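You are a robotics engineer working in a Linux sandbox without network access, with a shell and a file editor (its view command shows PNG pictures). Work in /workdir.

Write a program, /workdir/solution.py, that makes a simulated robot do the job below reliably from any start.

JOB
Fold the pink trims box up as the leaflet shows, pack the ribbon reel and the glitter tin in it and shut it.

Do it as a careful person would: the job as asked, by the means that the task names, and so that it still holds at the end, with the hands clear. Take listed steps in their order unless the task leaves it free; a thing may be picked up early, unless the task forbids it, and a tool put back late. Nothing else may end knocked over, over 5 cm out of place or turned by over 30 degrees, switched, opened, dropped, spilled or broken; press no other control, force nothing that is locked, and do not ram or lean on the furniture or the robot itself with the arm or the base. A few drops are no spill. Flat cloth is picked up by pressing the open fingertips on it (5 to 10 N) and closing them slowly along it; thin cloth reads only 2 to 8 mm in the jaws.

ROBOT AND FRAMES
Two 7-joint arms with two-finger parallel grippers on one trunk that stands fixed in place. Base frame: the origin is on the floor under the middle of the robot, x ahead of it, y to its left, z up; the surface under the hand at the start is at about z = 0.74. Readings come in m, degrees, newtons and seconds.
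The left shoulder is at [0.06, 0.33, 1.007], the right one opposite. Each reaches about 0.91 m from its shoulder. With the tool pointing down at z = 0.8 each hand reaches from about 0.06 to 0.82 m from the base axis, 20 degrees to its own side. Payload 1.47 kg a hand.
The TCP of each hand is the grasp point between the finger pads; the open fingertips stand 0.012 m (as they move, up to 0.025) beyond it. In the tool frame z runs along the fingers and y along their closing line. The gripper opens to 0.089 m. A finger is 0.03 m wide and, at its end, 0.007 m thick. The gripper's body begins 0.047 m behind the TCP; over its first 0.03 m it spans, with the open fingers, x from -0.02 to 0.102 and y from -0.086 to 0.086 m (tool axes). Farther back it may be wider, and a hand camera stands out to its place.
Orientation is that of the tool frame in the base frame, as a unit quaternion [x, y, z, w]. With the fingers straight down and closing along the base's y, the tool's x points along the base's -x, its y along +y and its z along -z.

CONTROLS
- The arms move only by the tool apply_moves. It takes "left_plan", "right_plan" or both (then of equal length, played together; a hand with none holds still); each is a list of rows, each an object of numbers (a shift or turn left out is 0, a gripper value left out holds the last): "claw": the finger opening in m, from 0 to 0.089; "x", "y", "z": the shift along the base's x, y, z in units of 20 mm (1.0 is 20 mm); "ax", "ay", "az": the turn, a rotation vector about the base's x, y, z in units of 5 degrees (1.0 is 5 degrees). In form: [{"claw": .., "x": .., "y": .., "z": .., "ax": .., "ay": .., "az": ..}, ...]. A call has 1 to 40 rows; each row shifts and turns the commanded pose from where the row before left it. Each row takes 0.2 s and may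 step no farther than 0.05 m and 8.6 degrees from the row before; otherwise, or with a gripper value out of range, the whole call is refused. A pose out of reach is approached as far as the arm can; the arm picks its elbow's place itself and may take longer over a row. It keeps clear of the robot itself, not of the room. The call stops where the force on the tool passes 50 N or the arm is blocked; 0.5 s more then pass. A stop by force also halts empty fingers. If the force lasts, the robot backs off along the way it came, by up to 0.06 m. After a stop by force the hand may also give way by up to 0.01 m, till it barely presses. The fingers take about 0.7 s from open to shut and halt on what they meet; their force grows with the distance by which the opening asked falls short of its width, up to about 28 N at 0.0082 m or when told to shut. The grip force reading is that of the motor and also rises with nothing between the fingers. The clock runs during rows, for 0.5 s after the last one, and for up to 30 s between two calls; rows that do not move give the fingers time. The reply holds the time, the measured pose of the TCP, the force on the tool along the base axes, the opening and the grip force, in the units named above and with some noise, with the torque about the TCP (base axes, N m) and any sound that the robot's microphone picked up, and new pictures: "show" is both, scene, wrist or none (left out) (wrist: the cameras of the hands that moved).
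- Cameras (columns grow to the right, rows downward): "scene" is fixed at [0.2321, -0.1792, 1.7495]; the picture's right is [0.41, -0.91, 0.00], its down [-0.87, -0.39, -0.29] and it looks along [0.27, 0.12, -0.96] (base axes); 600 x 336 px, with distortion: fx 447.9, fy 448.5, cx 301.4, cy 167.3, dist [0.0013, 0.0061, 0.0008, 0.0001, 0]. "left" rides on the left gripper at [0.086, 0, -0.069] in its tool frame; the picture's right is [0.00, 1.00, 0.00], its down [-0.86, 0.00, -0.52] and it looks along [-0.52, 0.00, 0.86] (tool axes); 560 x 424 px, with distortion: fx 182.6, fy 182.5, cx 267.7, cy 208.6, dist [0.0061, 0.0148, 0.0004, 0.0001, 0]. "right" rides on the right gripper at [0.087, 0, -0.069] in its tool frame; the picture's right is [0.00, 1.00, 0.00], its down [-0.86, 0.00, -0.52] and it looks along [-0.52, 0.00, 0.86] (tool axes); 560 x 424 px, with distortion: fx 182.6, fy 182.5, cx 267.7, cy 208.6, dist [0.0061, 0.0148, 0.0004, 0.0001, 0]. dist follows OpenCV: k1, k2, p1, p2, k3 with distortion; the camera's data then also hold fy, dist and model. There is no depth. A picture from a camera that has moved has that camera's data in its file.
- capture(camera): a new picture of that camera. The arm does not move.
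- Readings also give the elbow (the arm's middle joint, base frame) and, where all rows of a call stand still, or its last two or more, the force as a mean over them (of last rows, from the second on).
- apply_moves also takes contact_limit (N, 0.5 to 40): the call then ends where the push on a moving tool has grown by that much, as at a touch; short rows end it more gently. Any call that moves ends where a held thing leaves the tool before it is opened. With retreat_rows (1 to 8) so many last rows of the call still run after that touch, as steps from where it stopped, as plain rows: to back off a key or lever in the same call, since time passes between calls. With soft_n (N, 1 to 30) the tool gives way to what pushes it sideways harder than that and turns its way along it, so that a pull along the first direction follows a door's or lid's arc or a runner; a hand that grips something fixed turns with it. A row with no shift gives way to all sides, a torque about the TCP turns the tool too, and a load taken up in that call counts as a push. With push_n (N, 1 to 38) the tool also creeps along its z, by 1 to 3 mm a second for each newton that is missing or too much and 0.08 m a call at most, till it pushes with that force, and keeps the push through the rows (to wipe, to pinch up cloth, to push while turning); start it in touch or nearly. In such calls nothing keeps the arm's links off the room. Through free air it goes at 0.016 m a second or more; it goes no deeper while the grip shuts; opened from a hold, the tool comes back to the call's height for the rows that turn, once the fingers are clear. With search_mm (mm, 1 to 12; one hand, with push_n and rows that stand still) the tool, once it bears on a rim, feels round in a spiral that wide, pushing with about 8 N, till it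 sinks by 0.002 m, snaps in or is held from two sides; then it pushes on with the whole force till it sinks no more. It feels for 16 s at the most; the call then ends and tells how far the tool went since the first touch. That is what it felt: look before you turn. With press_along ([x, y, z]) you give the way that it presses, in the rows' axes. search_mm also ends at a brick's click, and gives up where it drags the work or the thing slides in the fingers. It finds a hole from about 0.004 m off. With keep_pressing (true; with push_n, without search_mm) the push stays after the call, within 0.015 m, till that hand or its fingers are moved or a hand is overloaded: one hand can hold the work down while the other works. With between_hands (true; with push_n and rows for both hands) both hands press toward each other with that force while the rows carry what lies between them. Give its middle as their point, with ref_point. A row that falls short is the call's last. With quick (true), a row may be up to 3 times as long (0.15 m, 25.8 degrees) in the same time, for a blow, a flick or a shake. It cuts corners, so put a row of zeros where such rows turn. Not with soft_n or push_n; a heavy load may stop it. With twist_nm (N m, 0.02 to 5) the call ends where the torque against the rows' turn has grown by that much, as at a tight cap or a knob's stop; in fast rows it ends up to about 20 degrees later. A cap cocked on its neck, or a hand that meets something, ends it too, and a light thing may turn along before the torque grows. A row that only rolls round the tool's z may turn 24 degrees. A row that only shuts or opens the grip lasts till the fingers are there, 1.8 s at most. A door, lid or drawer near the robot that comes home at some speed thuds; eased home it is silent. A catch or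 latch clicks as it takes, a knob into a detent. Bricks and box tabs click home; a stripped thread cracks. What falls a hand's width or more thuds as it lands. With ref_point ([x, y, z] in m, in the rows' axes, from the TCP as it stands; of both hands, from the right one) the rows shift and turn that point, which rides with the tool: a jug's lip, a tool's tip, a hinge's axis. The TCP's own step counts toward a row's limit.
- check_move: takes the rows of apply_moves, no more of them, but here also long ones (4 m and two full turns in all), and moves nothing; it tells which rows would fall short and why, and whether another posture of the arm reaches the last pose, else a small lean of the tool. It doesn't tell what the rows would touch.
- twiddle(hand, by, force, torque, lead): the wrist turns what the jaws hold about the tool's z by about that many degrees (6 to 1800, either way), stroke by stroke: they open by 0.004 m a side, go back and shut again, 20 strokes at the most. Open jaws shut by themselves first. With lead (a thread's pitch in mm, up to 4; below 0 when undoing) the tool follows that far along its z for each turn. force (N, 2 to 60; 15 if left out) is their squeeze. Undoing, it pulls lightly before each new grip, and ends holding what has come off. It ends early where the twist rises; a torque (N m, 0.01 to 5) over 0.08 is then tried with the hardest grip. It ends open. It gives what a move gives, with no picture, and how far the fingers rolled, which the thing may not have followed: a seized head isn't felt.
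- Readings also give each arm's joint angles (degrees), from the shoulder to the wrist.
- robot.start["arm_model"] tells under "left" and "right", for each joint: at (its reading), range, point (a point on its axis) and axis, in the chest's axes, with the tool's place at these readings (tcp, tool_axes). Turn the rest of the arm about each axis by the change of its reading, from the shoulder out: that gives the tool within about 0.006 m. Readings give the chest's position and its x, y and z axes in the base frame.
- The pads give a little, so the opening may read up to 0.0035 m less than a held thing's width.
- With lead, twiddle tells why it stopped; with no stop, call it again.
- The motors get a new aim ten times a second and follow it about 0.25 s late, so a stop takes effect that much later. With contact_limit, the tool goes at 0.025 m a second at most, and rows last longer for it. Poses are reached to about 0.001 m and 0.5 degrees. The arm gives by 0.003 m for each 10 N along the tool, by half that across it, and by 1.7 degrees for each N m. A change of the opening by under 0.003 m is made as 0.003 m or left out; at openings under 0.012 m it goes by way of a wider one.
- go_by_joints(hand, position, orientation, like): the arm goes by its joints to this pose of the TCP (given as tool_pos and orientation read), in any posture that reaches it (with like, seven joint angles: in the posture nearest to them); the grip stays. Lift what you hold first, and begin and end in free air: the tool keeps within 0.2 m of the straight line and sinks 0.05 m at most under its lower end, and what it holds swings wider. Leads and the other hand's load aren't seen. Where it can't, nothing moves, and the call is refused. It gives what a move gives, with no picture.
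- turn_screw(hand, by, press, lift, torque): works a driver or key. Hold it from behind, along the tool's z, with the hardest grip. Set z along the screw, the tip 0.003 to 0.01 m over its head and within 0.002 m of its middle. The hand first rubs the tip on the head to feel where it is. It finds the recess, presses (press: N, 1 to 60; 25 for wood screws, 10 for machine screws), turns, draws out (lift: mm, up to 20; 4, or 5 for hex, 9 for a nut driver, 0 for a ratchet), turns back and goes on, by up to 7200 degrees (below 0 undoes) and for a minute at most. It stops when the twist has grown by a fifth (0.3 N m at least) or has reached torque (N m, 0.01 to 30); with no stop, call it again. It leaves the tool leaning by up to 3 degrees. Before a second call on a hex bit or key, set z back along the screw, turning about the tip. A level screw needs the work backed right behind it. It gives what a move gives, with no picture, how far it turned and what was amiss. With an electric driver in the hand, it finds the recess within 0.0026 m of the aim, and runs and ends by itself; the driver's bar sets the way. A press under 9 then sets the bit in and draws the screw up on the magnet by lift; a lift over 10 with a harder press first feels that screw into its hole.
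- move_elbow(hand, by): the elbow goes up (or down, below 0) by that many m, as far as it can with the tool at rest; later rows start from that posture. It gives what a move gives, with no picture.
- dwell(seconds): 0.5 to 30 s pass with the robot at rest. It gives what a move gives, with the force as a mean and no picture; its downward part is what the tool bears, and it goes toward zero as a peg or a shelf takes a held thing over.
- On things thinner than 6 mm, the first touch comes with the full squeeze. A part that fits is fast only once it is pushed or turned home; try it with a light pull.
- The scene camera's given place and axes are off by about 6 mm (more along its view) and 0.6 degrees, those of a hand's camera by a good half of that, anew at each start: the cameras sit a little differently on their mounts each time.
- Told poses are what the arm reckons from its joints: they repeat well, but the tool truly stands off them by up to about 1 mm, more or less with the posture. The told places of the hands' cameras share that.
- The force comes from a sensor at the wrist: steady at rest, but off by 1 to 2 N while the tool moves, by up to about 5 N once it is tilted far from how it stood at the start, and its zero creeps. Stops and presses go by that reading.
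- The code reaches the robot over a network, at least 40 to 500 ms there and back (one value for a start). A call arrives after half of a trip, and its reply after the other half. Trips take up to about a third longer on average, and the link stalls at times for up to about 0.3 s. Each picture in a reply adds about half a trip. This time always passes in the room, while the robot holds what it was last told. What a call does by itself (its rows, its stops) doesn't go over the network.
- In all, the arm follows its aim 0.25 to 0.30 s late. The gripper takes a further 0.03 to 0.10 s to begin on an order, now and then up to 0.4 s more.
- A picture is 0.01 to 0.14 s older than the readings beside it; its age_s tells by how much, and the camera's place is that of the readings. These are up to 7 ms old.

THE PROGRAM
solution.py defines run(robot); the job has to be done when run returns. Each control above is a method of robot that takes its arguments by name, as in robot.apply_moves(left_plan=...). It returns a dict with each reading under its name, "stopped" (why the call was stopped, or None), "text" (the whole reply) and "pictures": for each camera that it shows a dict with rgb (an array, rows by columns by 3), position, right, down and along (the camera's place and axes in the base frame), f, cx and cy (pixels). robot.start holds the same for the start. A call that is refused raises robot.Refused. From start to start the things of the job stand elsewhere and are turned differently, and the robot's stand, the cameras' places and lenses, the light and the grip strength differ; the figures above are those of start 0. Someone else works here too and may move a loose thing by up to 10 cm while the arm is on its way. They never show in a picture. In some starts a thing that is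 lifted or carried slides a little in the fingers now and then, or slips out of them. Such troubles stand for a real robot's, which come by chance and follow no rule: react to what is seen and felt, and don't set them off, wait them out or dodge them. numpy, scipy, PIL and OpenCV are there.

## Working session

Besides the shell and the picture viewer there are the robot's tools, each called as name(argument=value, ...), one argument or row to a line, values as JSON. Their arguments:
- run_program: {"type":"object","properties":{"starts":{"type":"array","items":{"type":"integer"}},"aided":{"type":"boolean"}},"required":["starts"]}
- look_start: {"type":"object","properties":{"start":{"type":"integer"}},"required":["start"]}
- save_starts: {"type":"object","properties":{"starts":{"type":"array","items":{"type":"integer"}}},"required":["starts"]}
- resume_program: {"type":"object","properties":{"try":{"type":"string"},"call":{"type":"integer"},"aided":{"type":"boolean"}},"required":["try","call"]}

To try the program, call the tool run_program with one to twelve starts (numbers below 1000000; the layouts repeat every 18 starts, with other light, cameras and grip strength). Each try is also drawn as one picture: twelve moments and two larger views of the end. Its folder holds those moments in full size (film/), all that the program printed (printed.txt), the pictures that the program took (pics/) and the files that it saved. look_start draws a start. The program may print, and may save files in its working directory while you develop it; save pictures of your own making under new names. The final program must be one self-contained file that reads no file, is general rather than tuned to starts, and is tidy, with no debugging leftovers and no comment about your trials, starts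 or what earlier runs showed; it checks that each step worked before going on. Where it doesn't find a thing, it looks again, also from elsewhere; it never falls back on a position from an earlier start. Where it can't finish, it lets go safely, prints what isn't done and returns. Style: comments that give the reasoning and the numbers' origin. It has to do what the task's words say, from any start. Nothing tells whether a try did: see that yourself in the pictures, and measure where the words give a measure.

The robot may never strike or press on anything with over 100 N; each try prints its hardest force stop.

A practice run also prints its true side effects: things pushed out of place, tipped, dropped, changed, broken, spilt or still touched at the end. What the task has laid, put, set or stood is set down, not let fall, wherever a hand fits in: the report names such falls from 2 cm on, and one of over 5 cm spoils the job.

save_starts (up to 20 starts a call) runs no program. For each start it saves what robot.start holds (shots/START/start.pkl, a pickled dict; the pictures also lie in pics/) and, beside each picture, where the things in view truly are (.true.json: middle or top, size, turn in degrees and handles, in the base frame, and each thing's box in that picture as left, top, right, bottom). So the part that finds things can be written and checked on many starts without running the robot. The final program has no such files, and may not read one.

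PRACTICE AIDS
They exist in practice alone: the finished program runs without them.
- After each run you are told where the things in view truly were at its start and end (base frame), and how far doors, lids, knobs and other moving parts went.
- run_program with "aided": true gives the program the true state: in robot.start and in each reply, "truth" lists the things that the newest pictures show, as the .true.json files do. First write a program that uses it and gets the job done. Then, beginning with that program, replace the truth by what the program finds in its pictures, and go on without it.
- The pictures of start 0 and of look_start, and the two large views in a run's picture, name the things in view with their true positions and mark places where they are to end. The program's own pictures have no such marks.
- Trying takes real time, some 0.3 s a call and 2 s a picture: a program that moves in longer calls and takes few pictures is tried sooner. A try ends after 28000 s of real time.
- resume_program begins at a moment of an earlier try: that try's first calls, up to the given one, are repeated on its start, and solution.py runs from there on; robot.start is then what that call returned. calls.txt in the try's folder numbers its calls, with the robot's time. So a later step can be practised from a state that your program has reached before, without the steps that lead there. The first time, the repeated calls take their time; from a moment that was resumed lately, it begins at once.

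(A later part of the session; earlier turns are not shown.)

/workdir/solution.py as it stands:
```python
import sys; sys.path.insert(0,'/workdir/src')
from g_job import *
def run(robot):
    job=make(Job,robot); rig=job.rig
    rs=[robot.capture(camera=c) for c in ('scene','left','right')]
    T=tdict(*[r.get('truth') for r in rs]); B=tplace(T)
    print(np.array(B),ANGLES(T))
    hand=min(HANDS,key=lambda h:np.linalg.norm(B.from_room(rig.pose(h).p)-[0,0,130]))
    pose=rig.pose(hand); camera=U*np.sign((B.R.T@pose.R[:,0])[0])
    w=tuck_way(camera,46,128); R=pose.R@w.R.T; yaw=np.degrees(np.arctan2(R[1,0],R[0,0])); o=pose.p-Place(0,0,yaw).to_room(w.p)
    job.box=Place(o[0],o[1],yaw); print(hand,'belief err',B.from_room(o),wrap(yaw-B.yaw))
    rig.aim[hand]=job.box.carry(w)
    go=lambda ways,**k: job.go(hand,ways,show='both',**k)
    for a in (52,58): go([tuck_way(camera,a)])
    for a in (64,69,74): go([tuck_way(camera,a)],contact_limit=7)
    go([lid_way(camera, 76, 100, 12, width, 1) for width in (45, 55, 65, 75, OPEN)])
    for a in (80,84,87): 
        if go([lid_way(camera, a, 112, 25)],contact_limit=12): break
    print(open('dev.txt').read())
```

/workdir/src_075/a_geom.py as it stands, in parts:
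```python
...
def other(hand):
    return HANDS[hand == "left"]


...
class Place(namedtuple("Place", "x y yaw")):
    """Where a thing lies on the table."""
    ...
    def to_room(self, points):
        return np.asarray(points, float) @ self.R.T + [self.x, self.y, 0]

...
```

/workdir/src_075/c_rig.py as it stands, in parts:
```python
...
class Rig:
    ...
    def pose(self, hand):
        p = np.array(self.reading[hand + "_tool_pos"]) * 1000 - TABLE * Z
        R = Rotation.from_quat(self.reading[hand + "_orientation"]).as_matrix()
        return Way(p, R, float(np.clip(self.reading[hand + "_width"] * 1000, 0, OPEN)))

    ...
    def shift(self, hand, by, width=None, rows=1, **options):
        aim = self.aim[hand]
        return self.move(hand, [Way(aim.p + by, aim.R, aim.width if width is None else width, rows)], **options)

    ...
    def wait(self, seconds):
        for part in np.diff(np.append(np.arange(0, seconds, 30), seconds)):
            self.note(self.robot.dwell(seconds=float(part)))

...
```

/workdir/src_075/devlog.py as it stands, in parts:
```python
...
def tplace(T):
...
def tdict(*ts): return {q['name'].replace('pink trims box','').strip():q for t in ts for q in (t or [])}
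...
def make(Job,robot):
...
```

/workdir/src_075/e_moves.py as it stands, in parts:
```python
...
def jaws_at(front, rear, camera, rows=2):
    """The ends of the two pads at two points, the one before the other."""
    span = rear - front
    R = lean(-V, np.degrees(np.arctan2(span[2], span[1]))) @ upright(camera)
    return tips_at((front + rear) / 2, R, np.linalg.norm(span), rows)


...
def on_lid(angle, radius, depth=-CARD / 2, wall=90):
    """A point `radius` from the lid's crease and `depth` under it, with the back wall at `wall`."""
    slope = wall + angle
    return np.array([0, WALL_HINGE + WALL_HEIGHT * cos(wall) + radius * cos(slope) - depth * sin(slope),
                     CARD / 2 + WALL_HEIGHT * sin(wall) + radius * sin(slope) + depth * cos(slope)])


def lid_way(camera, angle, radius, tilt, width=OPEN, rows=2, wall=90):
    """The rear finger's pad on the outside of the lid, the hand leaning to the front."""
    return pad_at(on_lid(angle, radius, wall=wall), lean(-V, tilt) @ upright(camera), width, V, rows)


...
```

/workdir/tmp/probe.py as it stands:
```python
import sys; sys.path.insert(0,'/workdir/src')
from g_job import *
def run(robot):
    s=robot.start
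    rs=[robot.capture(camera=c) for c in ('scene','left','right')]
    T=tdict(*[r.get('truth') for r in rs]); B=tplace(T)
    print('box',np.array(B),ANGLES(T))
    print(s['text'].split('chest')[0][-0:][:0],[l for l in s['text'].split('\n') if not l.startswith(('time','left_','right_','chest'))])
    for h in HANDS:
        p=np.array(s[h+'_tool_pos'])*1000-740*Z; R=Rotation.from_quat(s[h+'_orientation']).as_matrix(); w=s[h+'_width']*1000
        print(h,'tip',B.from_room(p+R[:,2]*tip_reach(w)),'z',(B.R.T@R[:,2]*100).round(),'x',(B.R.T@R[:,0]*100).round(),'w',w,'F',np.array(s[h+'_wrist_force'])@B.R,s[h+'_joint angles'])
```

resume_program(
  try="076_start307",
  call=425,
  aided=true,
)

```text
start 307: the program ran to its end; ended at 943 s after 12 calls; force stops 0; side effects: trims box lid is still touched; picture: runs/081_start307/film.png
truly, at the start (base frame, m): pink trims box middle [0.593, -0.159, 0.741], turned 144.0 degrees; ribbon reel middle [0.617, 0.14, 0.755], turned 53.0 degrees; pink trims box inside top [0.592, -0.16, 0.743], turned 144.0 degrees; glitter tin middle [0.545, 0.194, 0.754], turned 53.0 degrees; ribbon board middle [0.581, 0.167, 0.743], turned 53.0 degrees; pink trims box right back ear middle [0.441, -0.169, 0.741], turned to 0.0 degrees (shut 90.0, open 0.0); pink trims box right lid wing middle [0.393, -0.253, 0.741], turned to 0.0 degrees (shut 90.0, open 0.0); pink trims box right side middle [0.498, -0.089, 0.741], turned to -0.0 degrees (shut 90.0, open 0.0); pink trims box back wall middle [0.536, -0.238, 0.741], turned to -0.0 degrees (shut 90.0, open 0.0); pink trims box right front ear middle [0.555, -0.011, 0.741], turned to -0.0 degrees (shut 90.0, open 0.0); pink trims box lid middle [0.481,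 -0.314, 0.741], turned to -0.0 degrees (shut 90.0, open 0.0); pink trims box lid flap middle [0.429, -0.385, 0.741], turned to 0.0 degrees (shut 90.0, open 0.0); pink trims box left back ear middle [0.632, -0.307, 0.741], turned to 0.0 degrees (shut 90.0, open 0.0); pink trims box left lid wing middle [0.566, -0.379, 0.741], turned to 0.0 degrees (shut 90.0, open 0.0); pink trims box front wall middle [0.651, -0.079, 0.741], turned to -0.0 degrees (shut 90.0, open 0.0); pink trims box inner wall middle [0.686, -0.031, 0.741], turned to -0.0 degrees (shut 90.0, open 0.0)
truly, at the end (base frame, m): pink trims box middle [0.589, -0.024, 0.741], turned -160.0 degrees; pink trims box wall top middle [0.566, 0.041, 0.795], turned to 81.2 degrees (shut 90.0, open 0.0); pink trims box lid flap middle [0.569, 0.033, 0.781], turned to 90.8 degrees (shut 90.0, open 0.0); pink trims box front wall middle [0.565, 0.044, 0.768], turned to 89.5 degrees (shut 90.0, open 0.0); pink trims box inner wall middle [0.567, 0.037, 0.769], turned to 97.9 degrees (shut 90.0, open 0.0); pink trims box left front ear middle [0.625, 0.062, 0.768], turned to 89.6 degrees (shut 90.0, open 0.0); pink trims box lid middle [0.591, -0.03, 0.799], turned to 88.3 degrees (shut 90.0, open 0.0); pink trims box right lid wing middle [0.511, -0.054, 0.78], turned to 98.4 degrees (shut 90.0, open 0.0); pink trims box left lid wing middle [0.669, 0.002, 0.78], turned to 98.7 degrees (shut 90.0, open 0.0); pink trims box right side middle [0.503, -0.054, 0.768], turned to 89.5 degrees (shut 90.0, open 0.0); pink trims box left side middle [0.675, 0.007, 0.768], turned to 89.4 degrees (shut 90.0, open 0.0); ribbon board middle [0.581, 0.167, 0.743], turned 53.0 degrees; pink trims box back wall middle [0.613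, -0.092, 0.768], turned to 87.8 degrees (shut 90.0, open 0.0); pink trims box left back ear middle [0.67, -0.065, 0.768], turned to 92.9 degrees (shut 90.0, open 0.0); trims box leaflet middle [0.881, -0.214, 0.873], turned -91.0 degrees
truly, parts that move: pink trims box right back ear turns from 90 (shut) to 0 (open) degrees: 0 at the start, 0 to 162.9 on the way, 93.8 at the end; pink trims box right lid wing turns from 90 (shut) to 0 (open) degrees: 0 at the start, 0 to 172 on the way, 98.4 at the end; pink trims box right side turns from 90 (shut) to 0 (open) degrees: -0 at the start, -0 to 126.3 on the way, 89.5 at the end; pink trims box back wall turns from 90 (shut) to 0 (open) degrees: -0 at the start, -0.4 to 90.6 on the way, 87.8 at the end; pink trims box right front ear turns from 90 (shut) to 0 (open) degrees: -0 at the start, -0 to 143.6 on the way, 89.6 at the end; pink trims box lid turns from 90 (shut) to 0 (open) degrees: -0 at the start, -0.1 to 88.3 on the way, 88.3 at the end; pink trims box lid flap turns from 90 (shut) to 0 (open) degrees: 0 at the start, 0 to 130.1 on the way, 90.8 at the end; pink trims box left back ear turns from 90 (shut) to 0 (open) degrees: 0 at the start, 0 to 160.7 on the way, 92.9 at the end
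[ 592.6  -32.4 -160.4] BW=86 FW=90 IW=98 LBE=93 LFE=90 LLW=99 LS=90 lid=51 LF=116 RFE=90 RLW=98 RS=90 WT=81
right belief err [ 0.4 -1.5  0.5] 0.06946231500248246
#1   r tip[  0.2 -18.  112.7] e[0.3 0.5 0.7] F[ 0.5 -0.1  1.9] w33 BW=87 FW=90 IW=98 LBE=93 LFE=90 LLW=99 LS=90 lid=56 LF=116 RLW=98 RS=90 WT=81 box[-0.2  2.4]
#2   r tip[  0.3 -24.2 103.2] e[ 0.2 -0.2  0.9] F[ 0.6 -0.4  1.7] w33 BW=89 FW=90 IW=98 LBE=93 LFE=90 LLW=99 LS=89 lid=60 LF=114 RLW=98 RS=90 WT=81 box[-0.1  3.8]
#3   r tip[  0.1 -28.5  93.3] e[ 0.2 -0.1  1.2] F[ 0.3 -0.   1.6] w33 BW=89 FW=90 IW=98 LBE=93 LFE=90 LLW=99 LS=89 lid=66 LF=112 RLW=98 RS=90 WT=81 box[-0.1  5.5]
#4   r tip[  0.5 -30.6  83.8] e[0.6 0.7 0.4] F[0.4 0.1 1.2] w33 BW=90 FW=90 IW=98 LBE=93 LFE=90 LLW=99 LS=89 lid=70 LF=110 RLW=98 RS=90 WT=81 box[0.3 8.5]
#5   r tip[  0.  -32.6  74.7] e[0.1 0.7 0.6] F[-0.3  0.   1.2] w33 BW=90 FW=90 IW=98 LBE=93 LFE=90 LLW=99 LS=89 lid=74 LF=106 RLW=98 RS=90 WT=81 box[-0.   9.9]
#6   r tip[ -0.1 -68.3  71.4] e[-0.1  0.3  0.2] F[0.7 0.9 1.7] w89 BW=88 FW=90 IW=98 LBE=93 LFE=90 LLW=99 LS=89 lid=78 LF=96 RLW=98 RS=90 WT=81 box[-0.7  2.1]
#7   r tip[ -0.2 -78.5  57.2] e[-0.1  0.3  0.3] F[0.3 1.4 1. ] w89 BW=89 FW=90 IW=98 LBE=93 LFE=90 LLW=99 LS=89 lid=80 LF=96 RLW=98 RS=90 WT=81 box[-0.  -7.9]
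#8   r tip[  0.4 -79.8  49.7] e[0.5 0.1 0.6] F[0.3 0.3 1.5] w89 BW=88 FW=90 IW=98 LBE=93 LFE=90 LLW=99 LS=89 lid=84 LF=94 RLW=98 RS=90 WT=81 box[-0.  -7.9]
#9   r tip[  0.2 -79.9  43.8] e[0.4 0.7 0.5] F[0.  0.4 1.3] w89 BW=88 FW=90 IW=98 LBE=93 LFE=90 LLW=99 LS=89 lid=88 LF=91 RLW=98 RS=90 WT=81 box[-0.  -7.9]
```

```bash
cd /workdir; cp tmp/probe.py solution.py
```

```text
(no output)
```

resume_program(
  try="076_start307",
  call=429,
  aided=true,
)

```text
start 307: the program ran to its end; ended at 938 s after 3 calls; force stops 0; side effects: trims box lid is still touched; picture: runs/082_start307/film.png
truly, at the start (base frame, m): pink trims box middle [0.593, -0.159, 0.741], turned 144.0 degrees; ribbon reel middle [0.617, 0.14, 0.755], turned 53.0 degrees; pink trims box inside top [0.592, -0.16, 0.743], turned 144.0 degrees; glitter tin middle [0.545, 0.194, 0.754], turned 53.0 degrees; ribbon board middle [0.581, 0.167, 0.743], turned 53.0 degrees; pink trims box right back ear middle [0.441, -0.169, 0.741], turned to 0.0 degrees (shut 90.0, open 0.0); pink trims box right lid wing middle [0.393, -0.253, 0.741], turned to 0.0 degrees (shut 90.0, open 0.0); pink trims box right side middle [0.498, -0.089, 0.741], turned to -0.0 degrees (shut 90.0, open 0.0); pink trims box back wall middle [0.536, -0.238, 0.741], turned to -0.0 degrees (shut 90.0, open 0.0); pink trims box right front ear middle [0.555, -0.011, 0.741], turned to -0.0 degrees (shut 90.0, open 0.0); pink trims box lid middle [0.481, -0.314, 0.741], turned to -0.0 degrees (shut 90.0, open 0.0); pink trims box lid flap middle [0.429, -0.385, 0.741], turned to 0.0 degrees (shut 90.0, open 0.0); pink trims box left back ear middle [0.632, -0.307, 0.741], turned to 0.0 degrees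 (shut 90.0, open 0.0); pink trims box left lid wing middle [0.566, -0.379, 0.741], turned to 0.0 degrees (shut 90.0, open 0.0); pink trims box front wall middle [0.651, -0.079, 0.741], turned to -0.0 degrees (shut 90.0, open 0.0); pink trims box inner wall middle [0.686, -0.031, 0.741], turned to -0.0 degrees (shut 90.0, open 0.0)
truly, at the end (base frame, m): pink trims box middle [0.589, -0.025, 0.741], turned -160.0 degrees; pink trims box wall top middle [0.566, 0.039, 0.795], turned to 81.2 degrees (shut 90.0, open 0.0); pink trims box lid flap middle [0.568, 0.033, 0.78], turned to 93.4 degrees (shut 90.0, open 0.0); pink trims box front wall middle [0.565, 0.042, 0.768], turned to 89.5 degrees (shut 90.0, open 0.0); pink trims box inner wall middle [0.567, 0.036, 0.769], turned to 97.9 degrees (shut 90.0, open 0.0); pink trims box left front ear middle [0.625, 0.06, 0.768], turned to 89.6 degrees (shut 90.0, open 0.0); pink trims box lid middle [0.591, -0.03, 0.798], turned to 86.3 degrees (shut 90.0, open 0.0); pink trims box left lid wing middle [0.668, 0.003, 0.779], turned to 98.7 degrees (shut 90.0, open 0.0); pink trims box right lid wing middle [0.51, -0.054, 0.779], turned to 98.5 degrees (shut 90.0, open 0.0); pink trims box left side middle [0.675, 0.006, 0.768], turned to 89.4 degrees (shut 90.0, open 0.0); pink trims box right side middle [0.503, -0.056, 0.768], turned to 89.6 degrees (shut 90.0, open 0.0); ribbon board middle [0.581, 0.167, 0.743], turned 53.0 degrees; pink trims box back wall middle [0.613, -0.093, 0.768], turned to 90.2 degrees (shut 90.0, open 0.0); pink trims box left back ear middle [0.67, -0.067, 0.768], turned to 92.9 degrees (shut 90.0, open 0.0); trims box leaflet middle [0.881, -0.214, 0.873], turned -91.0 degrees
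truly, parts that move: pink trims box right back ear turns from 90 (shut) to 0 (open) degrees: 0 at the start, 0 to 93.8 on the way, 93.8 at the end; pink trims box right lid wing turns from 90 (shut) to 0 (open) degrees: 0 at the start, 0 to 98.5 on the way, 98.5 at the end; pink trims box right side turns from 90 (shut) to 0 (open) degrees: -0 at the start, -0 to 89.6 on the way, 89.6 at the end; pink trims box back wall turns from 90 (shut) to 0 (open) degrees: -0 at the start, -0 to 90.5 on the way, 90.2 at the end; pink trims box right front ear turns from 90 (shut) to 0 (open) degrees: -0 at the start, -0 to -0 on the way, -0 at the end; pink trims box lid turns from 90 (shut) to 0 (open) degrees: -0 at the start, -0 to 86.3 on the way, 86.3 at the end; pink trims box lid flap turns from 90 (shut) to 0 (open) degrees: 0 at the start, 0 to 116.3 on the way, 93.4 at the end; pink trims box left back ear turns from 90 (shut) to 0 (open) degrees: 0 at the start, 0 to 92.9 on the way, 92.9 at the end
box [ 589.   -25.2 -160.3] BW=90 FW=90 IW=98 LBE=93 LFE=90 LLW=99 LS=89 lid=86 LF=93 RBE=94 RLW=98 RS=90 WT=81
 ["right joints allow a turn about the tool's z of: [170.0, -220.0]"]
left tip [ 145.3 -450.5  217.1] z [   0.    0. -100.] x [-94.  34.  -0.] w 23.900000000000002 F [ 0.5 -0.2  0.7] [-4.5, -48.7, -0.3, 153.2, -0.1, 75.6, -4.8]
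right tip [ -0.1 -74.   43. ] z [  0.  42. -91.] x [-100.    1.   -0.] w 88.9 F [0.1 0.4 1. ] [43.3, 51.6, 2.3, 69.6, -25.5, 71.9, 36.2]
```

```bash
cd /workdir; ls runs/076_start307/pics/*.png | xargs -n1 basename | tail -62 | head -24 | tr '\n' ' '; ls runs/076_start307/film
```

```text
388_left.png 391_left.png 395_left.png 400_left.png 406_scene.png 409_left.png 412_left.png 416_left.png 421_left.png 427_scene.png 430_left.png 434_left.png 443_scene.png 445_right.png 449_left.png 454_right.png 463_scene.png 464_right.png 477_scene.png 479_right.png 483_left.png 486_left.png 490_left.png 495_right.png 00_0s.png
01_74s.png
02_135s.png
03_257s.png
04_425s.png
05_539s.png
06_674s.png
07_775s.png
08_1000s.png
09_1170s.png
10_1242s.png
11_1338s.png
```

```bash
cd /workdir; python - <<'E'
import cv2,glob,numpy as np
fs=['464_right','479_right','483_left','486_left','490_left','495_right']
ims=[cv2.resize(cv2.imread('/workdir/runs/076_start307/pics/%s.png'%f),None,fx=1.2,fy=1.2,interpolation=cv2.INTER_CUBIC) for f in fs]
cv2.imwrite('/workdir/m.png',np.vstack([np.hstack(ims[:3]),np.hstack(ims[3:])]))
E
```

```text
(no output)
```

View /workdir/m.png

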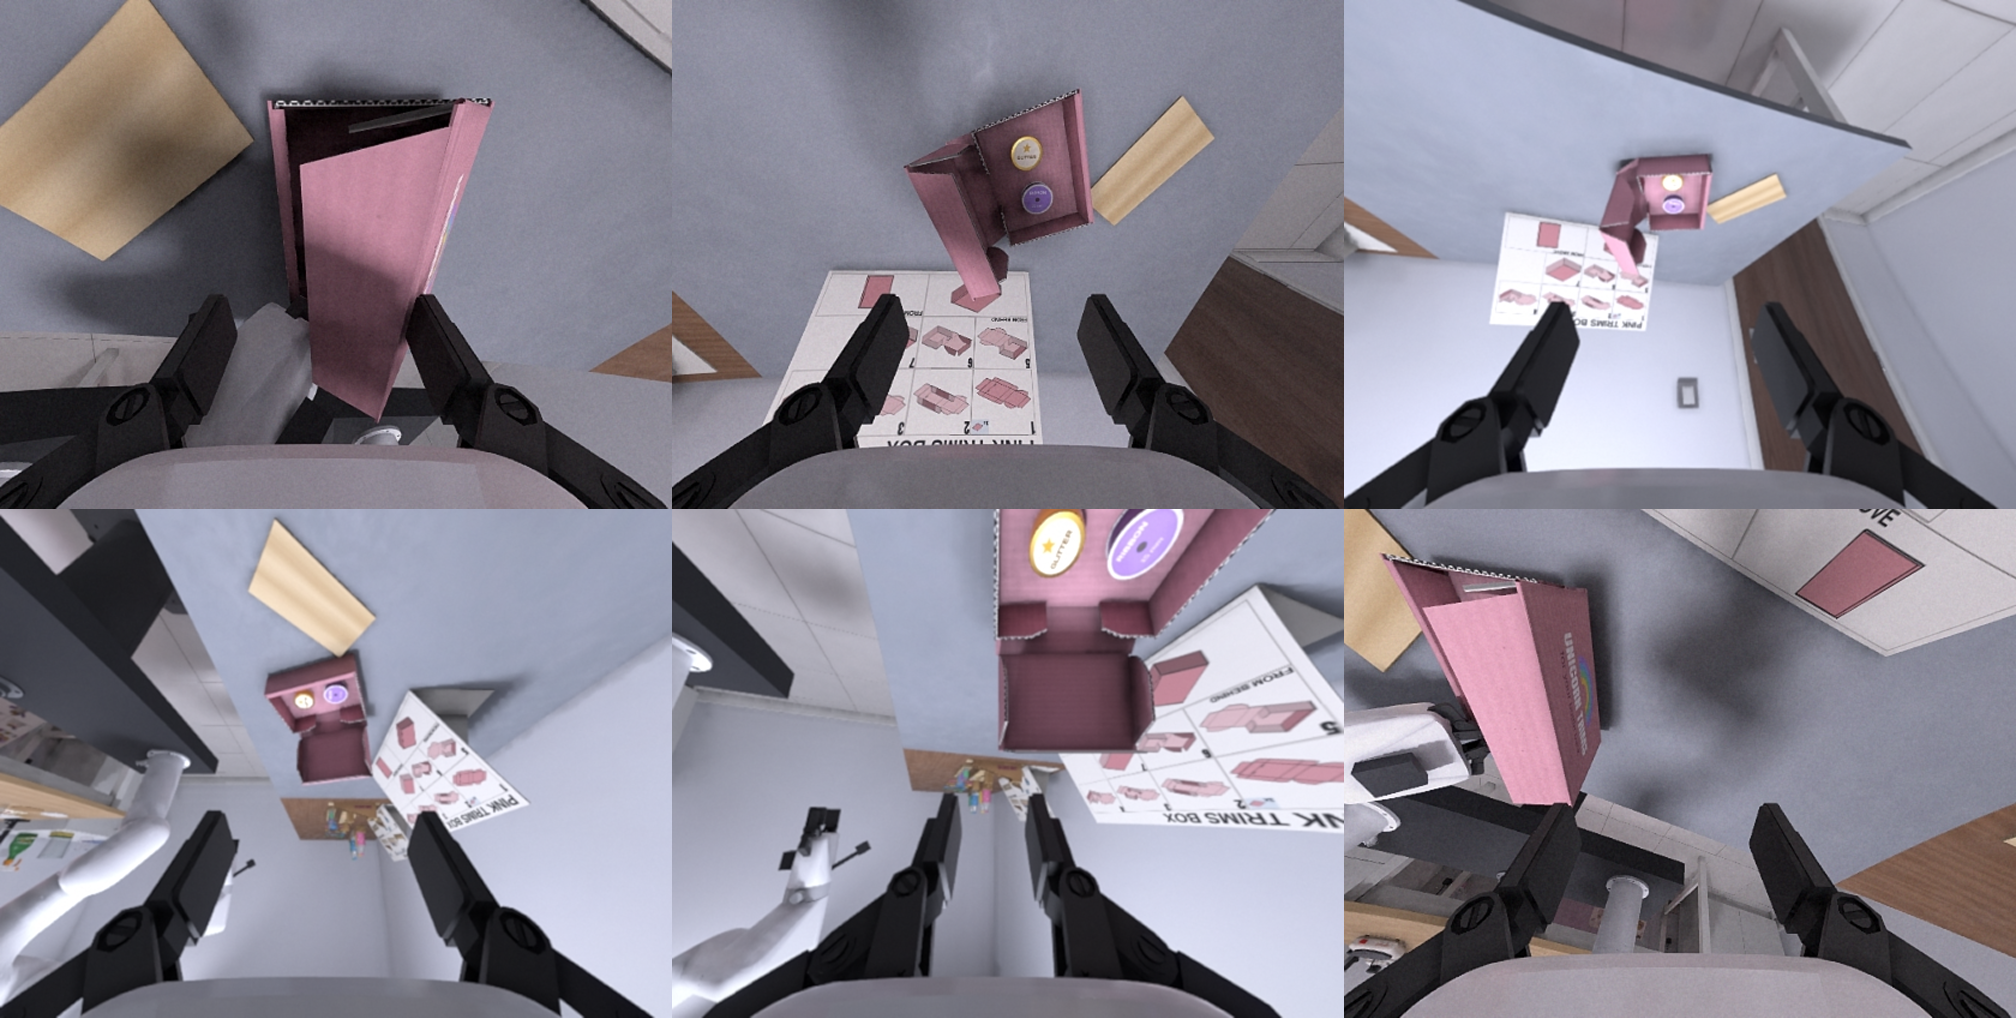

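```bash
cd /workdir; wc -l runs/082_start307/calls.txt; tail -5 runs/082_start307/calls.txt; paste runs/082_start307/calls.txt runs/076_start307/calls.txt | awk '{d=$2-$6; if ((d-p)^2>0.09) print; p=d}' | head -20; grep -n "^4[12][0-9] " runs/077_start307/calls.txt | tr '\n' ';'
```

```text
432 runs/082_start307/calls.txt
428 934.5 s apply_moves
429 936.8 s apply_moves
430 936.9 s capture
431 937.2 s capture
432 937.5 s capture
425 928.7 s go_by_joints	425 934.8 s go_by_joints
429 936.8 s apply_moves	429 942.4 s apply_moves
430 936.9 s capture	430 945.2 s apply_moves
431 937.2 s capture	431 948.5 s go_by_joints
	433 952.6 s go_by_joints
	435 956.7 s go_by_joints
	436 958.0 s apply_moves
	437 961.4 s go_by_joints
	439 965.4 s go_by_joints
	440 968.0 s go_by_joints
	442 978.2 s go_by_joints
	443 979.5 s apply_moves
	444 982.6 s go_by_joints
	446 984.9 s apply_moves
	447 987.5 s apply_moves
	448 990.1 s apply_moves
	449 993.5 s go_by_joints
	451 995.7 s apply_moves
	452 1000.1 s apply_moves
	453 1001.7 s apply_moves
410:410 901.5 s apply_moves;411:411 904.8 s apply_moves;412:412 906.2 s apply_moves;413:413 907.5 s apply_moves;414:414 912.7 s apply_moves;415:415 915.2 s apply_moves;416:416 915.5 s capture;417:417 915.8 s capture;418:418 917.5 s apply_moves;419:419 920.8 s apply_moves;420:420 922.0 s apply_moves;421:421 923.1 s apply_moves;422:422 924.6 s apply_moves;423:423 927.0 s go_by_joints;424:424 928.6 s apply_moves;425:425 930.8 s apply_moves;426:426 933.0 s apply_moves;427:427 935.4 s apply_moves;428:428 937.0 s apply_moves;429:429 967.8 s dwell;
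```

```bash
cd /workdir; cat runs/076_start311/printed.txt; awk 'NR>385' runs/076_start311/calls.txt | tr '\n' ';' | sed 's/go_by_joints/J/g; s/apply_moves/M/g; s/capture/C/g; s/ s / /g'; echo; grep -c "show=" tmp/built_075.py; for s in 310 312 313 314 315 316 317; do awk '/dwell/ {l=NR} {a[NR]=$2} END {for(i=l-9;i<l-2;i++) printf "%.1f ", a[i]-a[i-1]; print ""}' runs/076_start$s/calls.txt; done
```

```text
While trying to shut the lid: the lid met something on its way down.
While trying to shut the lid: the right hand was stopped: out of reach.
The box is folded, packed and shut.
386 852.3 M;387 854.9 J;388 855.1 C;389 856.4 M;390 858.7 J;391 858.9 C;392 862.2 J;393 864.6 J;394 864.8 C;395 867.5 J;396 868.7 M;397 871.4 J;398 871.6 C;399 872.9 M;400 875.7 M;401 877.0 M;402 879.7 M;403 879.9 C;404 881.4 M;405 883.1 M;406 884.2 M;407 886.4 M;408 888.7 J;409 888.9 C;410 890.2 M;411 892.5 J;412 892.7 C;413 895.7 J;414 897.1 M;415 900.1 J;416 900.2 C;417 901.6 M;418 904.2 M;419 906.9 M;420 910.2 J;421 910.4 C;422 911.5 M;423 913.6 M;424 916.9 M;425 918.2 M;426 920.4 M;427 921.7 M;428 923.1 M;429 929.0 M;430 931.6 M;431 931.7 C;432 932.0 C;433 933.7 M;434 936.8 M;435 938.0 M;436 939.1 M;437 940.8 M;438 943.6 J;439 945.2 M;440 947.4 M;441 949.5 M;442 951.3 M;443 953.6 M;444 956.6 J;445 956.8 C;446 958.7 M;447 961.2 J;448 961.4 C;449 964.4 J;450 967.5 J;451 967.6 C;452 971.0 J;453 974.4 J;454 974.6 C;455 989.3 J;456 990.9 M;457 995.0 J;458 995.1 C;459 997.8 M;460 1000.3 M;461 1003.1 M;462 1006.2 J;463 1006.5 C;464 1007.6 M;465 1012.9 M;466 1014.4 M;467 1014.5 C;468 1014.8 C;469 1016.6 M;470 1019.7 M;471 1020.8 M;472 1023.0 M;473 1025.1 M;474 1026.9 M;475 1029.7 J;476 1031.6 M;477 1036.0 J;478 1036.2 C;479 1038.1 M;480 1040.6 J;481 1040.7 C;482 1043.6 J;483 1046.6 J;484 1046.8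 C;485 1050.1 J;486 1053.5 J;487 1053.7 C;488 1063.6 J;489 1064.9 M;490 1068.6 J;491 1068.7 C;492 1070.9 M;493 1073.4 M;494 1076.2 M;495 1077.5 M;496 1080.0 J;497 1080.2 C;498 1081.5 M;499 1086.0 M;500 1087.5 M;501 1087.7 C;502 1088.0 C;503 1089.7 M;504 1092.8 M;505 1094.0 M;506 1095.1 M;507 1097.4 M;508 1101.1 J;509 1102.8 M;510 1104.9 M;511 1107.1 M;512 1109.4 M;513 1110.9 M;514 1141.6 dwell;515 1172.3 dwell;516 1187.9 dwell;517 1195.9 M;518 1198.7 M;519 1202.4 J;520 1202.5 C;521 1204.4 M;522 1207.7 J;523 1207.8 C;524 1211.5 J;525 1215.2 J;526 1215.4 C;527 1218.9 J;528 1222.4 J;529 1222.6 C;530 1229.2 J;
0
1.8 2.9 1.6 2.2 2.3 2.4 1.6 
1.4 1.9 1.5 2.0 2.0 2.3 1.4 
1.7 2.5 1.7 2.3 2.3 2.4 1.7 
1.6 2.1 1.6 2.2 2.2 2.4 1.5 
1.8 3.0 1.7 2.3 2.4 3.3 1.7 
1.8 2.6 1.8 2.4 2.4 2.6 1.8 
1.6 3.0 1.5 2.3 2.2 2.4 1.5 
```

resume_program(
  try="076_start311",
  call=442,
  aided=true,
)

```text
start 311: the program ran to its end; ended at 956 s after 3 calls; force stops 0; side effects: trims box lid is still touched; picture: runs/083_start311/film.png
truly, at the start (base frame, m): pink trims box middle [0.46, -0.197, 0.741], turned -34.0 degrees; ribbon reel middle [0.433, 0.257, 0.755], turned -150.0 degrees; pink trims box inside top [0.461, -0.196, 0.743], turned -34.0 degrees; glitter tin middle [0.478, 0.179, 0.754], turned -150.0 degrees; ribbon board middle [0.456, 0.218, 0.743], turned -150.0 degrees; pink trims box front wall middle [0.405, -0.278, 0.741], turned to -0.0 degrees (shut 90.0, open 0.0); pink trims box left side middle [0.362, -0.131, 0.741], turned to -0.0 degrees (shut 90.0, open 0.0); pink trims box wall top middle [0.388, -0.303, 0.741], turned to -0.0 degrees (shut 90.0, open 0.0); pink trims box left front ear middle [0.308, -0.212, 0.741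], turned to -0.0 degrees (shut 90.0, open 0.0); pink trims box back wall middle [0.515, -0.116, 0.741], turned to -0.0 degrees (shut 90.0, open 0.0); pink trims box inner wall middle [0.372, -0.328, 0.741], turned to 0.0 degrees (shut 90.0, open 0.0); pink trims box left back ear middle [0.417, -0.05, 0.741], turned to 0.0 degrees (shut 90.0, open 0.0); pink trims box right side middle [0.558, -0.263, 0.741], turned to -0.0 degrees (shut 90.0, open 0.0); pink trims box right front ear middle [0.503, -0.344, 0.741], turned to -0.0 degrees (shut 90.0, open 0.0); pink trims box right back ear middle [0.613, -0.182, 0.741], turned to 0.0 degrees (shut 90.0, open 0.0); pink trims box left lid wing middle [0.48, 0.024, 0.741], turned to 0.0 degrees (shut 90.0, open 0.0)
truly, at the end (base frame, m): pink trims box middle [0.449, -0.119, 0.741], turned -39.0 degrees; pink trims box wall top middle [0.406, -0.172, 0.795], turned to 82.5 degrees (shut 90.0, open 0.0); pink trims box lid flap middle [0.411, -0.166, 0.781], turned to 92.3 degrees (shut 90.0, open 0.0); pink trims box front wall middle [0.404, -0.175, 0.768], turned to 89.5 degrees (shut 90.0, open 0.0); pink trims box inner wall middle [0.408, -0.169, 0.769], turned to 96.6 degrees (shut 90.0, open 0.0); pink trims box right front ear middle [0.454, -0.211, 0.768], turned to 89.6 degrees (shut 90.0, open 0.0); pink trims box lid middle [0.453, -0.114, 0.799], turned to 87.1 degrees (shut 90.0, open 0.0); pink trims box right lid wing middle [0.515, -0.17, 0.779], turned to 98.7 degrees (shut 90.0, open 0.0); pink trims box right side middle [0.52, -0.176, 0.768], turned to 89.6 degrees (shut 90.0, open 0.0); pink trims box left side middle [0.378, -0.061, 0.768], turned to 89.2 degrees (shut 90.0, open 0.0);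 pink trims box back wall middle [0.494, -0.063, 0.768], turned to 89.1 degrees (shut 90.0, open 0.0); pink trims box right back ear middle [0.54, -0.106, 0.768], turned to 92.8 degrees (shut 90.0, open 0.0); ribbon board middle [0.456, 0.218, 0.743], turned -150.0 degrees; trims box leaflet middle [0.83, -0.076, 0.873], turned -93.0 degrees
truly, parts that move: pink trims box front wall turns from 90 (shut) to 0 (open) degrees: -0 at the start, -0 to 89.9 on the way, 89.5 at the end; pink trims box left side turns from 90 (shut) to 0 (open) degrees: -0 at the start, -0 to 130.2 on the way, 89.2 at the end; pink trims box wall top turns from 90 (shut) to 0 (open) degrees: -0 at the start, -0 to 96.6 on the way, 82.5 at the end; pink trims box left front ear turns from 90 (shut) to 0 (open) degrees: -0 at the start, -0 to 135.9 on the way, 89.6 at the end; pink trims box back wall turns from 90 (shut) to 0 (open) degrees: -0 at the start, -0.3 to 90.6 on the way, 89.1 at the end; pink trims box inner wall turns from 90 (shut) to 0 (open) degrees: 0 at the start, 0 to 108.5 on the way, 96.6 at the end; pink trims box left back ear turns from 90 (shut) to 0 (open) degrees: 0 at the start, 0 to 161.3 on the way, 93.3 at the end; pink trims box right side turns from 90 (shut) to 0 (open) degrees: -0 at the start, -0 to 131.3 on the way, 89.6 at the end
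box [ 449.  -118.6  -39. ] BW=89 FW=90 IW=97 LFE=90 LLW=98 LS=89 lid=87 LF=92 RBE=93 RFE=90 RLW=99 RS=90 WT=82
 ["left joints allow a turn about the tool's z of: [220.0, -170.0]"]
left tip [  1.9 -68.8  42.9] z [ -0.  42. -91.] x [100.   0.   0.] w 88.8 F [-0.4 -0.   0.7] [59.8, 47.7, 5.7, 76.6, -28.6, 69.8, 38.5]
right tip [ 116.  -473.6  217.1] z [   0.   -0. -100.] x [78. 63.  0.] w 24.1 F [-1.   0.4  0. ] [-49.8, -36.6, -1.6, 146.6, -1.0, 69.9, -50.7]
```

```bash
cd /workdir; cat > tmp/probe4.py <<'E'
import sys; sys.path.insert(0,'/workdir/src')
from g_job import *
def tuck(camera, angle, flap, rear):
    radius = np.interp(flap, (60, 95, 128), (36, 33, 28))
    return jaws_at(on_lid(angle, 134.5 + radius * cos(flap), radius * sin(flap)), on_lid(angle, rear), camera)
def trial(robot,off,rear,f0,f1):
    job=make(Job,robot); rig=job.rig
    rs=[robot.capture(camera=c) for c in ('scene','left','right')]
    T=tdict(*[r.get('truth') for r in rs]); B=tplace(T)
    hand=max(HANDS,key=lambda h:rig.pose(h).width); holder=other(hand)
    rig.aim[holder]=rig.aim[holder]._replace(width=0)
    camera=U*np.sign((B.R.T@rig.pose(hand).R[:,0])[0])
    job.box=Place(*B.to_room(off)[:2],B.yaw)
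    go=lambda ways,**k: job.go(hand,ways,show='wrist',**k)
    go([lid_way(camera, 46, radius, tilt) for radius, tilt in ((107, 0), (rear, -14))])
    go([tuck(camera, 46, flap,rear) for flap in (50, 65, 80, 95, 112, f0)])
    rig.shift(holder, 0, 24); rig.shift(holder, -70 * rig.pose(holder).R[:, 2]); rig.shift(holder, B.R @ [0, -120, 40])
    rig.wait(2)
    fl=lambda a:np.interp(a,(46,69),(f0,f1))
    go([tuck(camera,a,fl(a),rear) for a in (52,58)])
    go([tuck(camera,a,fl(a),rear) for a in (64,69)],contact_limit=7)
    go([tuck(camera,a,fl(a),rear) for a in (74,)],contact_limit=7)
    go([lid_way(camera, 76, 100, 12, width, 1) for width in (45, 55, 65, 75, OPEN)])
    go([lid_way(camera, a, 112, 25) for a in (80,84,87)],contact_limit=12)
    for l in open('dev.txt'):
        if 'lid=' in l: print(re.sub(r'(FW|IW|L.E|R.E|LS|RS|WT)=\d+ ','',l.strip()))
E
cp tmp/probe4.py solution.py; echo "def run(robot): trial(robot,[0,-4,0],95,128,128)" >> solution.py
```

```text
(no output)
```

resume_program(
  try="077_start307",
  call=417,
  aided=true,
)

```text
start 307: the program ran to its end; ended at 939 s after 14 calls; force stops 0; side effects: trims box lid is still touched; picture: runs/084_start307/film.png
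truly, at the start (base frame, m): pink trims box middle [0.593, -0.159, 0.741], turned 144.0 degrees; ribbon reel middle [0.617, 0.14, 0.755], turned 53.0 degrees; pink trims box inside top [0.592, -0.16, 0.743], turned 144.0 degrees; glitter tin middle [0.545, 0.194, 0.754], turned 53.0 degrees; ribbon board middle [0.581, 0.167, 0.743], turned 53.0 degrees; pink trims box right back ear middle [0.441, -0.169, 0.741], turned to 0.0 degrees (shut 90.0, open 0.0); pink trims box right lid wing middle [0.393, -0.253, 0.741], turned to 0.0 degrees (shut 90.0, open 0.0); pink trims box right side middle [0.498, -0.089, 0.741], turned to -0.0 degrees (shut 90.0, open 0.0); pink trims box back wall middle [0.536, -0.238, 0.741], turned to -0.0 degrees (shut 90.0, open 0.0); pink trims box right front ear middle [0.555, -0.011, 0.741], turned to -0.0 degrees (shut 90.0, open 0.0); pink trims box lid middle [0.481, -0.314, 0.741], turned to -0.0 degrees (shut 90.0, open 0.0); pink trims box lid flap middle [0.429, -0.385, 0.741], turned to 0.0 degrees (shut 90.0, open 0.0); pink trims box left back ear middle [0.632, -0.307, 0.741], turned to 0.0 degrees (shut 90.0, open 0.0); pink trims box left lid wing middle [0.566, -0.379, 0.741], turned to 0.0 degrees (shut 90.0, open 0.0); pink trims box front wall middle [0.651, -0.079, 0.741], turned to -0.0 degrees (shut 90.0, open 0.0); pink trims box inner wall middle [0.686, -0.031, 0.741], turned to -0.0 degrees (shut 90.0, open 0.0)
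truly, at the end (base frame, m): pink trims box middle [0.59, -0.022, 0.741], turned -160.0 degrees; pink trims box wall top middle [0.566, 0.042, 0.795], turned to 82.1 degrees (shut 90.0, open 0.0); pink trims box lid flap middle [0.569, 0.035, 0.78], turned to 91.1 degrees (shut 90.0, open 0.0); pink trims box front wall middle [0.565, 0.045, 0.768], turned to 89.5 degrees (shut 90.0, open 0.0); pink trims box inner wall middle [0.568, 0.039, 0.769], turned to 97.0 degrees (shut 90.0, open 0.0); pink trims box left front ear middle [0.625, 0.064, 0.768], turned to 89.6 degrees (shut 90.0, open 0.0); pink trims box lid middle [0.593, -0.028, 0.798], turned to 88.3 degrees (shut 90.0, open 0.0); pink trims box left lid wing middle [0.67, 0.005, 0.779], turned to 99.0 degrees (shut 90.0, open 0.0); pink trims box right lid wing middle [0.512, -0.053, 0.779], turned to 98.4 degrees (shut 90.0, open 0.0); ribbon board middle [0.581, 0.167, 0.743], turned 53.0 degrees; pink trims box left side middle [0.676, 0.01, 0.768], turned to 89.5 degrees (shut 90.0, open 0.0); pink trims box right side middle [0.504, -0.054, 0.768], turned to 89.8 degrees (shut 90.0, open 0.0); pink trims box back wall middle [0.615, -0.09, 0.768], turned to 88.4 degrees (shut 90.0, open 0.0); pink trims box left back ear middle [0.672, -0.063, 0.768], turned to 92.3 degrees (shut 90.0, open 0.0); trims box leaflet middle [0.881, -0.214, 0.873], turned -91.0 degrees
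truly, parts that move: pink trims box right back ear turns from 90 (shut) to 0 (open) degrees: 0 at the start, 0 to 162 on the way, 92.9 at the end; pink trims box right lid wing turns from 90 (shut) to 0 (open) degrees: 0 at the start, 0 to 172 on the way, 98.4 at the end; pink trims box right side turns from 90 (shut) to 0 (open) degrees: -0 at the start, -0 to 127.2 on the way, 89.8 at the end; pink trims box back wall turns from 90 (shut) to 0 (open) degrees: -0 at the start, -0.1 to 90.5 on the way, 88.4 at the end; pink trims box right front ear turns from 90 (shut) to 0 (open) degrees: -0 at the start, -0 to 143 on the way, 89.6 at the end; pink trims box lid turns from 90 (shut) to 0 (open) degrees: -0 at the start, -0.1 to 88.3 on the way, 88.3 at the end; pink trims box lid flap turns from 90 (shut) to 0 (open) degrees: 0 at the start, 0 to 129.1 on the way, 91.1 at the end; pink trims box left back ear turns from 90 (shut) to 0 (open) degrees: 0 at the start, 0 to 159.7 on the way, 92.3 at the end
#1   r tip[ -0.4 -39.3 132.3] e[-0.3 -0.3 -0.3] F[-0.4  1.1  1.1] w89 BW=90 LLW=99 lid=47 LF=76 RLW=98 box[-0.1  4. ]
#2   r tip[ -0.1 -12.3 121.3] e[-0.  -0.4  0.1] F[-0.4 -0.9  1.8] w33 BW=86 LLW=99 lid=52 LF=111 RLW=98 box[0.2 5. ]
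#7   r tip[ -0.4 -23.9 102.5] e[-0.3  0.   0.1] F[0.4 0.2 1.5] w33 BW=88 LLW=99 lid=62 LF=106 RLW=98 box[-0.2  8.5]
#8   r tip[ -0.6 -31.1  83.1] e[-0.5  0.1 -0.2] F[0.6 0.4 2.7] w33 BW=90 LLW=99 lid=71 LF=98 RLW=98 box[-0.5 12.7]
#9   r tip[  0.4 -32.9  73.8] e[ 0.6  0.4 -0.4] F[0.4 0.9 1.5] w32 BW=90 LLW=99 lid=76 LF=98 RLW=98 box[ 0.  12.5]
#10   r tip[  0.4 -68.7  71. ] e[ 0.3 -0.1 -0.1] F[-0.2  0.7  0.4] w89 BW=88 LLW=99 lid=79 LF=95 RLW=98 box[0.4 4.9]
#11   r tip[ -0.2 -80.5  42.7] e[-0.2 -0.  -0.7] F[0.1 0.5 1.2] w89 BW=88 LLW=99 lid=88 LF=91 RLW=98 box[ 0.2 -3.6]
```

```bash
cd /workdir; cp tmp/probe4.py solution.py; echo "def run(robot): trial(robot,[0,-4,0],101,134,142)" >> solution.py
```

```text
(no output)
```

resume_program(
  try="077_start307",
  call=417,
  aided=true,
)

```text
start 307: the program ran to its end; ended at 937 s after 14 calls; force stops 0; side effects: trims box lid is still touched; picture: runs/085_start307/film.png
truly, at the start (base frame, m): pink trims box middle [0.593, -0.159, 0.741], turned 144.0 degrees; ribbon reel middle [0.617, 0.14, 0.755], turned 53.0 degrees; pink trims box inside top [0.592, -0.16, 0.743], turned 144.0 degrees; glitter tin middle [0.545, 0.194, 0.754], turned 53.0 degrees; ribbon board middle [0.581, 0.167, 0.743], turned 53.0 degrees; pink trims box right back ear middle [0.441, -0.169, 0.741], turned to 0.0 degrees (shut 90.0, open 0.0); pink trims box right lid wing middle [0.393, -0.253, 0.741], turned to 0.0 degrees (shut 90.0, open 0.0); pink trims box right side middle [0.498, -0.089, 0.741], turned to -0.0 degrees (shut 90.0, open 0.0); pink trims box back wall middle [0.536, -0.238, 0.741], turned to -0.0 degrees (shut 90.0, open 0.0); pink trims box right front ear middle [0.555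, -0.011, 0.741], turned to -0.0 degrees (shut 90.0, open 0.0); pink trims box lid middle [0.481, -0.314, 0.741], turned to -0.0 degrees (shut 90.0, open 0.0); pink trims box lid flap middle [0.429, -0.385, 0.741], turned to 0.0 degrees (shut 90.0, open 0.0); pink trims box left back ear middle [0.632, -0.307, 0.741], turned to 0.0 degrees (shut 90.0, open 0.0); pink trims box left lid wing middle [0.566, -0.379, 0.741], turned to 0.0 degrees (shut 90.0, open 0.0); pink trims box front wall middle [0.651, -0.079, 0.741], turned to -0.0 degrees (shut 90.0, open 0.0); pink trims box inner wall middle [0.686, -0.031, 0.741], turned to -0.0 degrees (shut 90.0, open 0.0)
truly, at the end (base frame, m): pink trims box middle [0.591, -0.028, 0.741], turned -159.0 degrees; pink trims box wall top middle [0.567, 0.036, 0.795], turned to 82.1 degrees (shut 90.0, open 0.0); pink trims box front wall middle [0.566, 0.04, 0.768], turned to 89.5 degrees (shut 90.0, open 0.0); pink trims box lid flap middle [0.57, 0.029, 0.78], turned to 90.3 degrees (shut 90.0, open 0.0); pink trims box inner wall middle [0.568, 0.033, 0.769], turned to 97.0 degrees (shut 90.0, open 0.0); pink trims box left front ear middle [0.625, 0.058, 0.768], turned to 89.6 degrees (shut 90.0, open 0.0); pink trims box lid middle [0.593, -0.034, 0.798], turned to 88.9 degrees (shut 90.0, open 0.0); ribbon board middle [0.581, 0.167, 0.743], turned 53.0 degrees; pink trims box left lid wing middle [0.67, -0.001, 0.779], turned to 99.0 degrees (shut 90.0, open 0.0); pink trims box right lid wing middle [0.513, -0.06, 0.779], turned to 98.4 degrees (shut 90.0, open 0.0); pink trims box left side middle [0.677, 0.005, 0.768], turned to 89.5 degrees (shut 90.0, open 0.0); pink trims box right side middle [0.505, -0.06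, 0.768], turned to 89.8 degrees (shut 90.0, open 0.0); pink trims box back wall middle [0.616, -0.096, 0.768], turned to 87.8 degrees (shut 90.0, open 0.0); pink trims box left back ear middle [0.673, -0.069, 0.768], turned to 91.3 degrees (shut 90.0, open 0.0); trims box leaflet middle [0.881, -0.214, 0.873], turned -91.0 degrees
truly, parts that move: pink trims box right back ear turns from 90 (shut) to 0 (open) degrees: 0 at the start, 0 to 0 on the way, 0 at the end; pink trims box right lid wing turns from 90 (shut) to 0 (open) degrees: 0 at the start, 0 to 98.5 on the way, 98.4 at the end; pink trims box right side turns from 90 (shut) to 0 (open) degrees: -0 at the start, -0 to 89.8 on the way, 89.8 at the end; pink trims box back wall turns from 90 (shut) to 0 (open) degrees: -0 at the start, -0 to 90.5 on the way, 87.8 at the end; pink trims box right front ear turns from 90 (shut) to 0 (open) degrees: -0 at the start, -0 to -0 on the way, -0 at the end; pink trims box lid turns from 90 (shut) to 0 (open) degrees: -0 at the start, -0 to 88.9 on the way, 88.9 at the end; pink trims box lid flap turns from 90 (shut) to 0 (open) degrees: 0 at the start, 0 to 115 on the way, 90.3 at the end; pink trims box left back ear turns from 90 (shut) to 0 (open) degrees: 0 at the start, 0 to 92.4 on the way, 91.3 at the end
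#1   r tip[ -0.3 -43.8 136.7] e[-0.2 -0.7  0. ] F[-0.2  1.2  1. ] w89 BW=90 LLW=99 lid=47 LF=76 RLW=98 box[-0.1  4.3]
#2   r tip[ -1.  -13.1 123.2] e[-0.9 -0.3  0. ] F[ 0.3 -0.4  1.4] w26 BW=86 LLW=99 lid=54 LF=115 RLW=98 box[-0.4  5.2]
#7   r tip[ -0.6 -24.6 104.7] e[-0.4 -0.6  0.3] F[-0.1  0.1  1.4] w25 BW=89 LLW=99 lid=62 LF=114 RLW=98 box[-0.2  9.2]
#8   r tip[ -0.3 -31.8  86.3] e[-0.2 -0.9  0.6] F[-1.   0.3  1.1] w23 BW=90 LLW=99 lid=70 LF=113 RLW=98 box[ 0.2 12.5]
#9   r tip[  0.5 -33.8  76.2] e[ 0.5 -0.5 -0.5] F[0.5 0.5 1.3] w22 BW=90 LLW=99 lid=75 LF=108 RLW=98 box[ 0.7 14.4]
#10   r tip[ -0.7 -69.1  70.5] e[-0.6 -0.4 -0.7] F[0.3 0.8 1.1] w89 BW=87 LLW=99 lid=80 LF=95 RLW=98 box[ 0.8 11.2]
#11   r tip[ -0.4 -81.3  43.2] e[-0.5 -0.7 -0.1] F[-0.1  0.7  0.9] w89 BW=88 LLW=99 lid=89 LF=90 RLW=98 box[1.6 2.1]
```

```bash
cd /workdir; cp tmp/probe4.py solution.py; echo "def run(robot): trial(robot,[0,5,0],101,134,142)" >> solution.py
```

```text
(no output)
```

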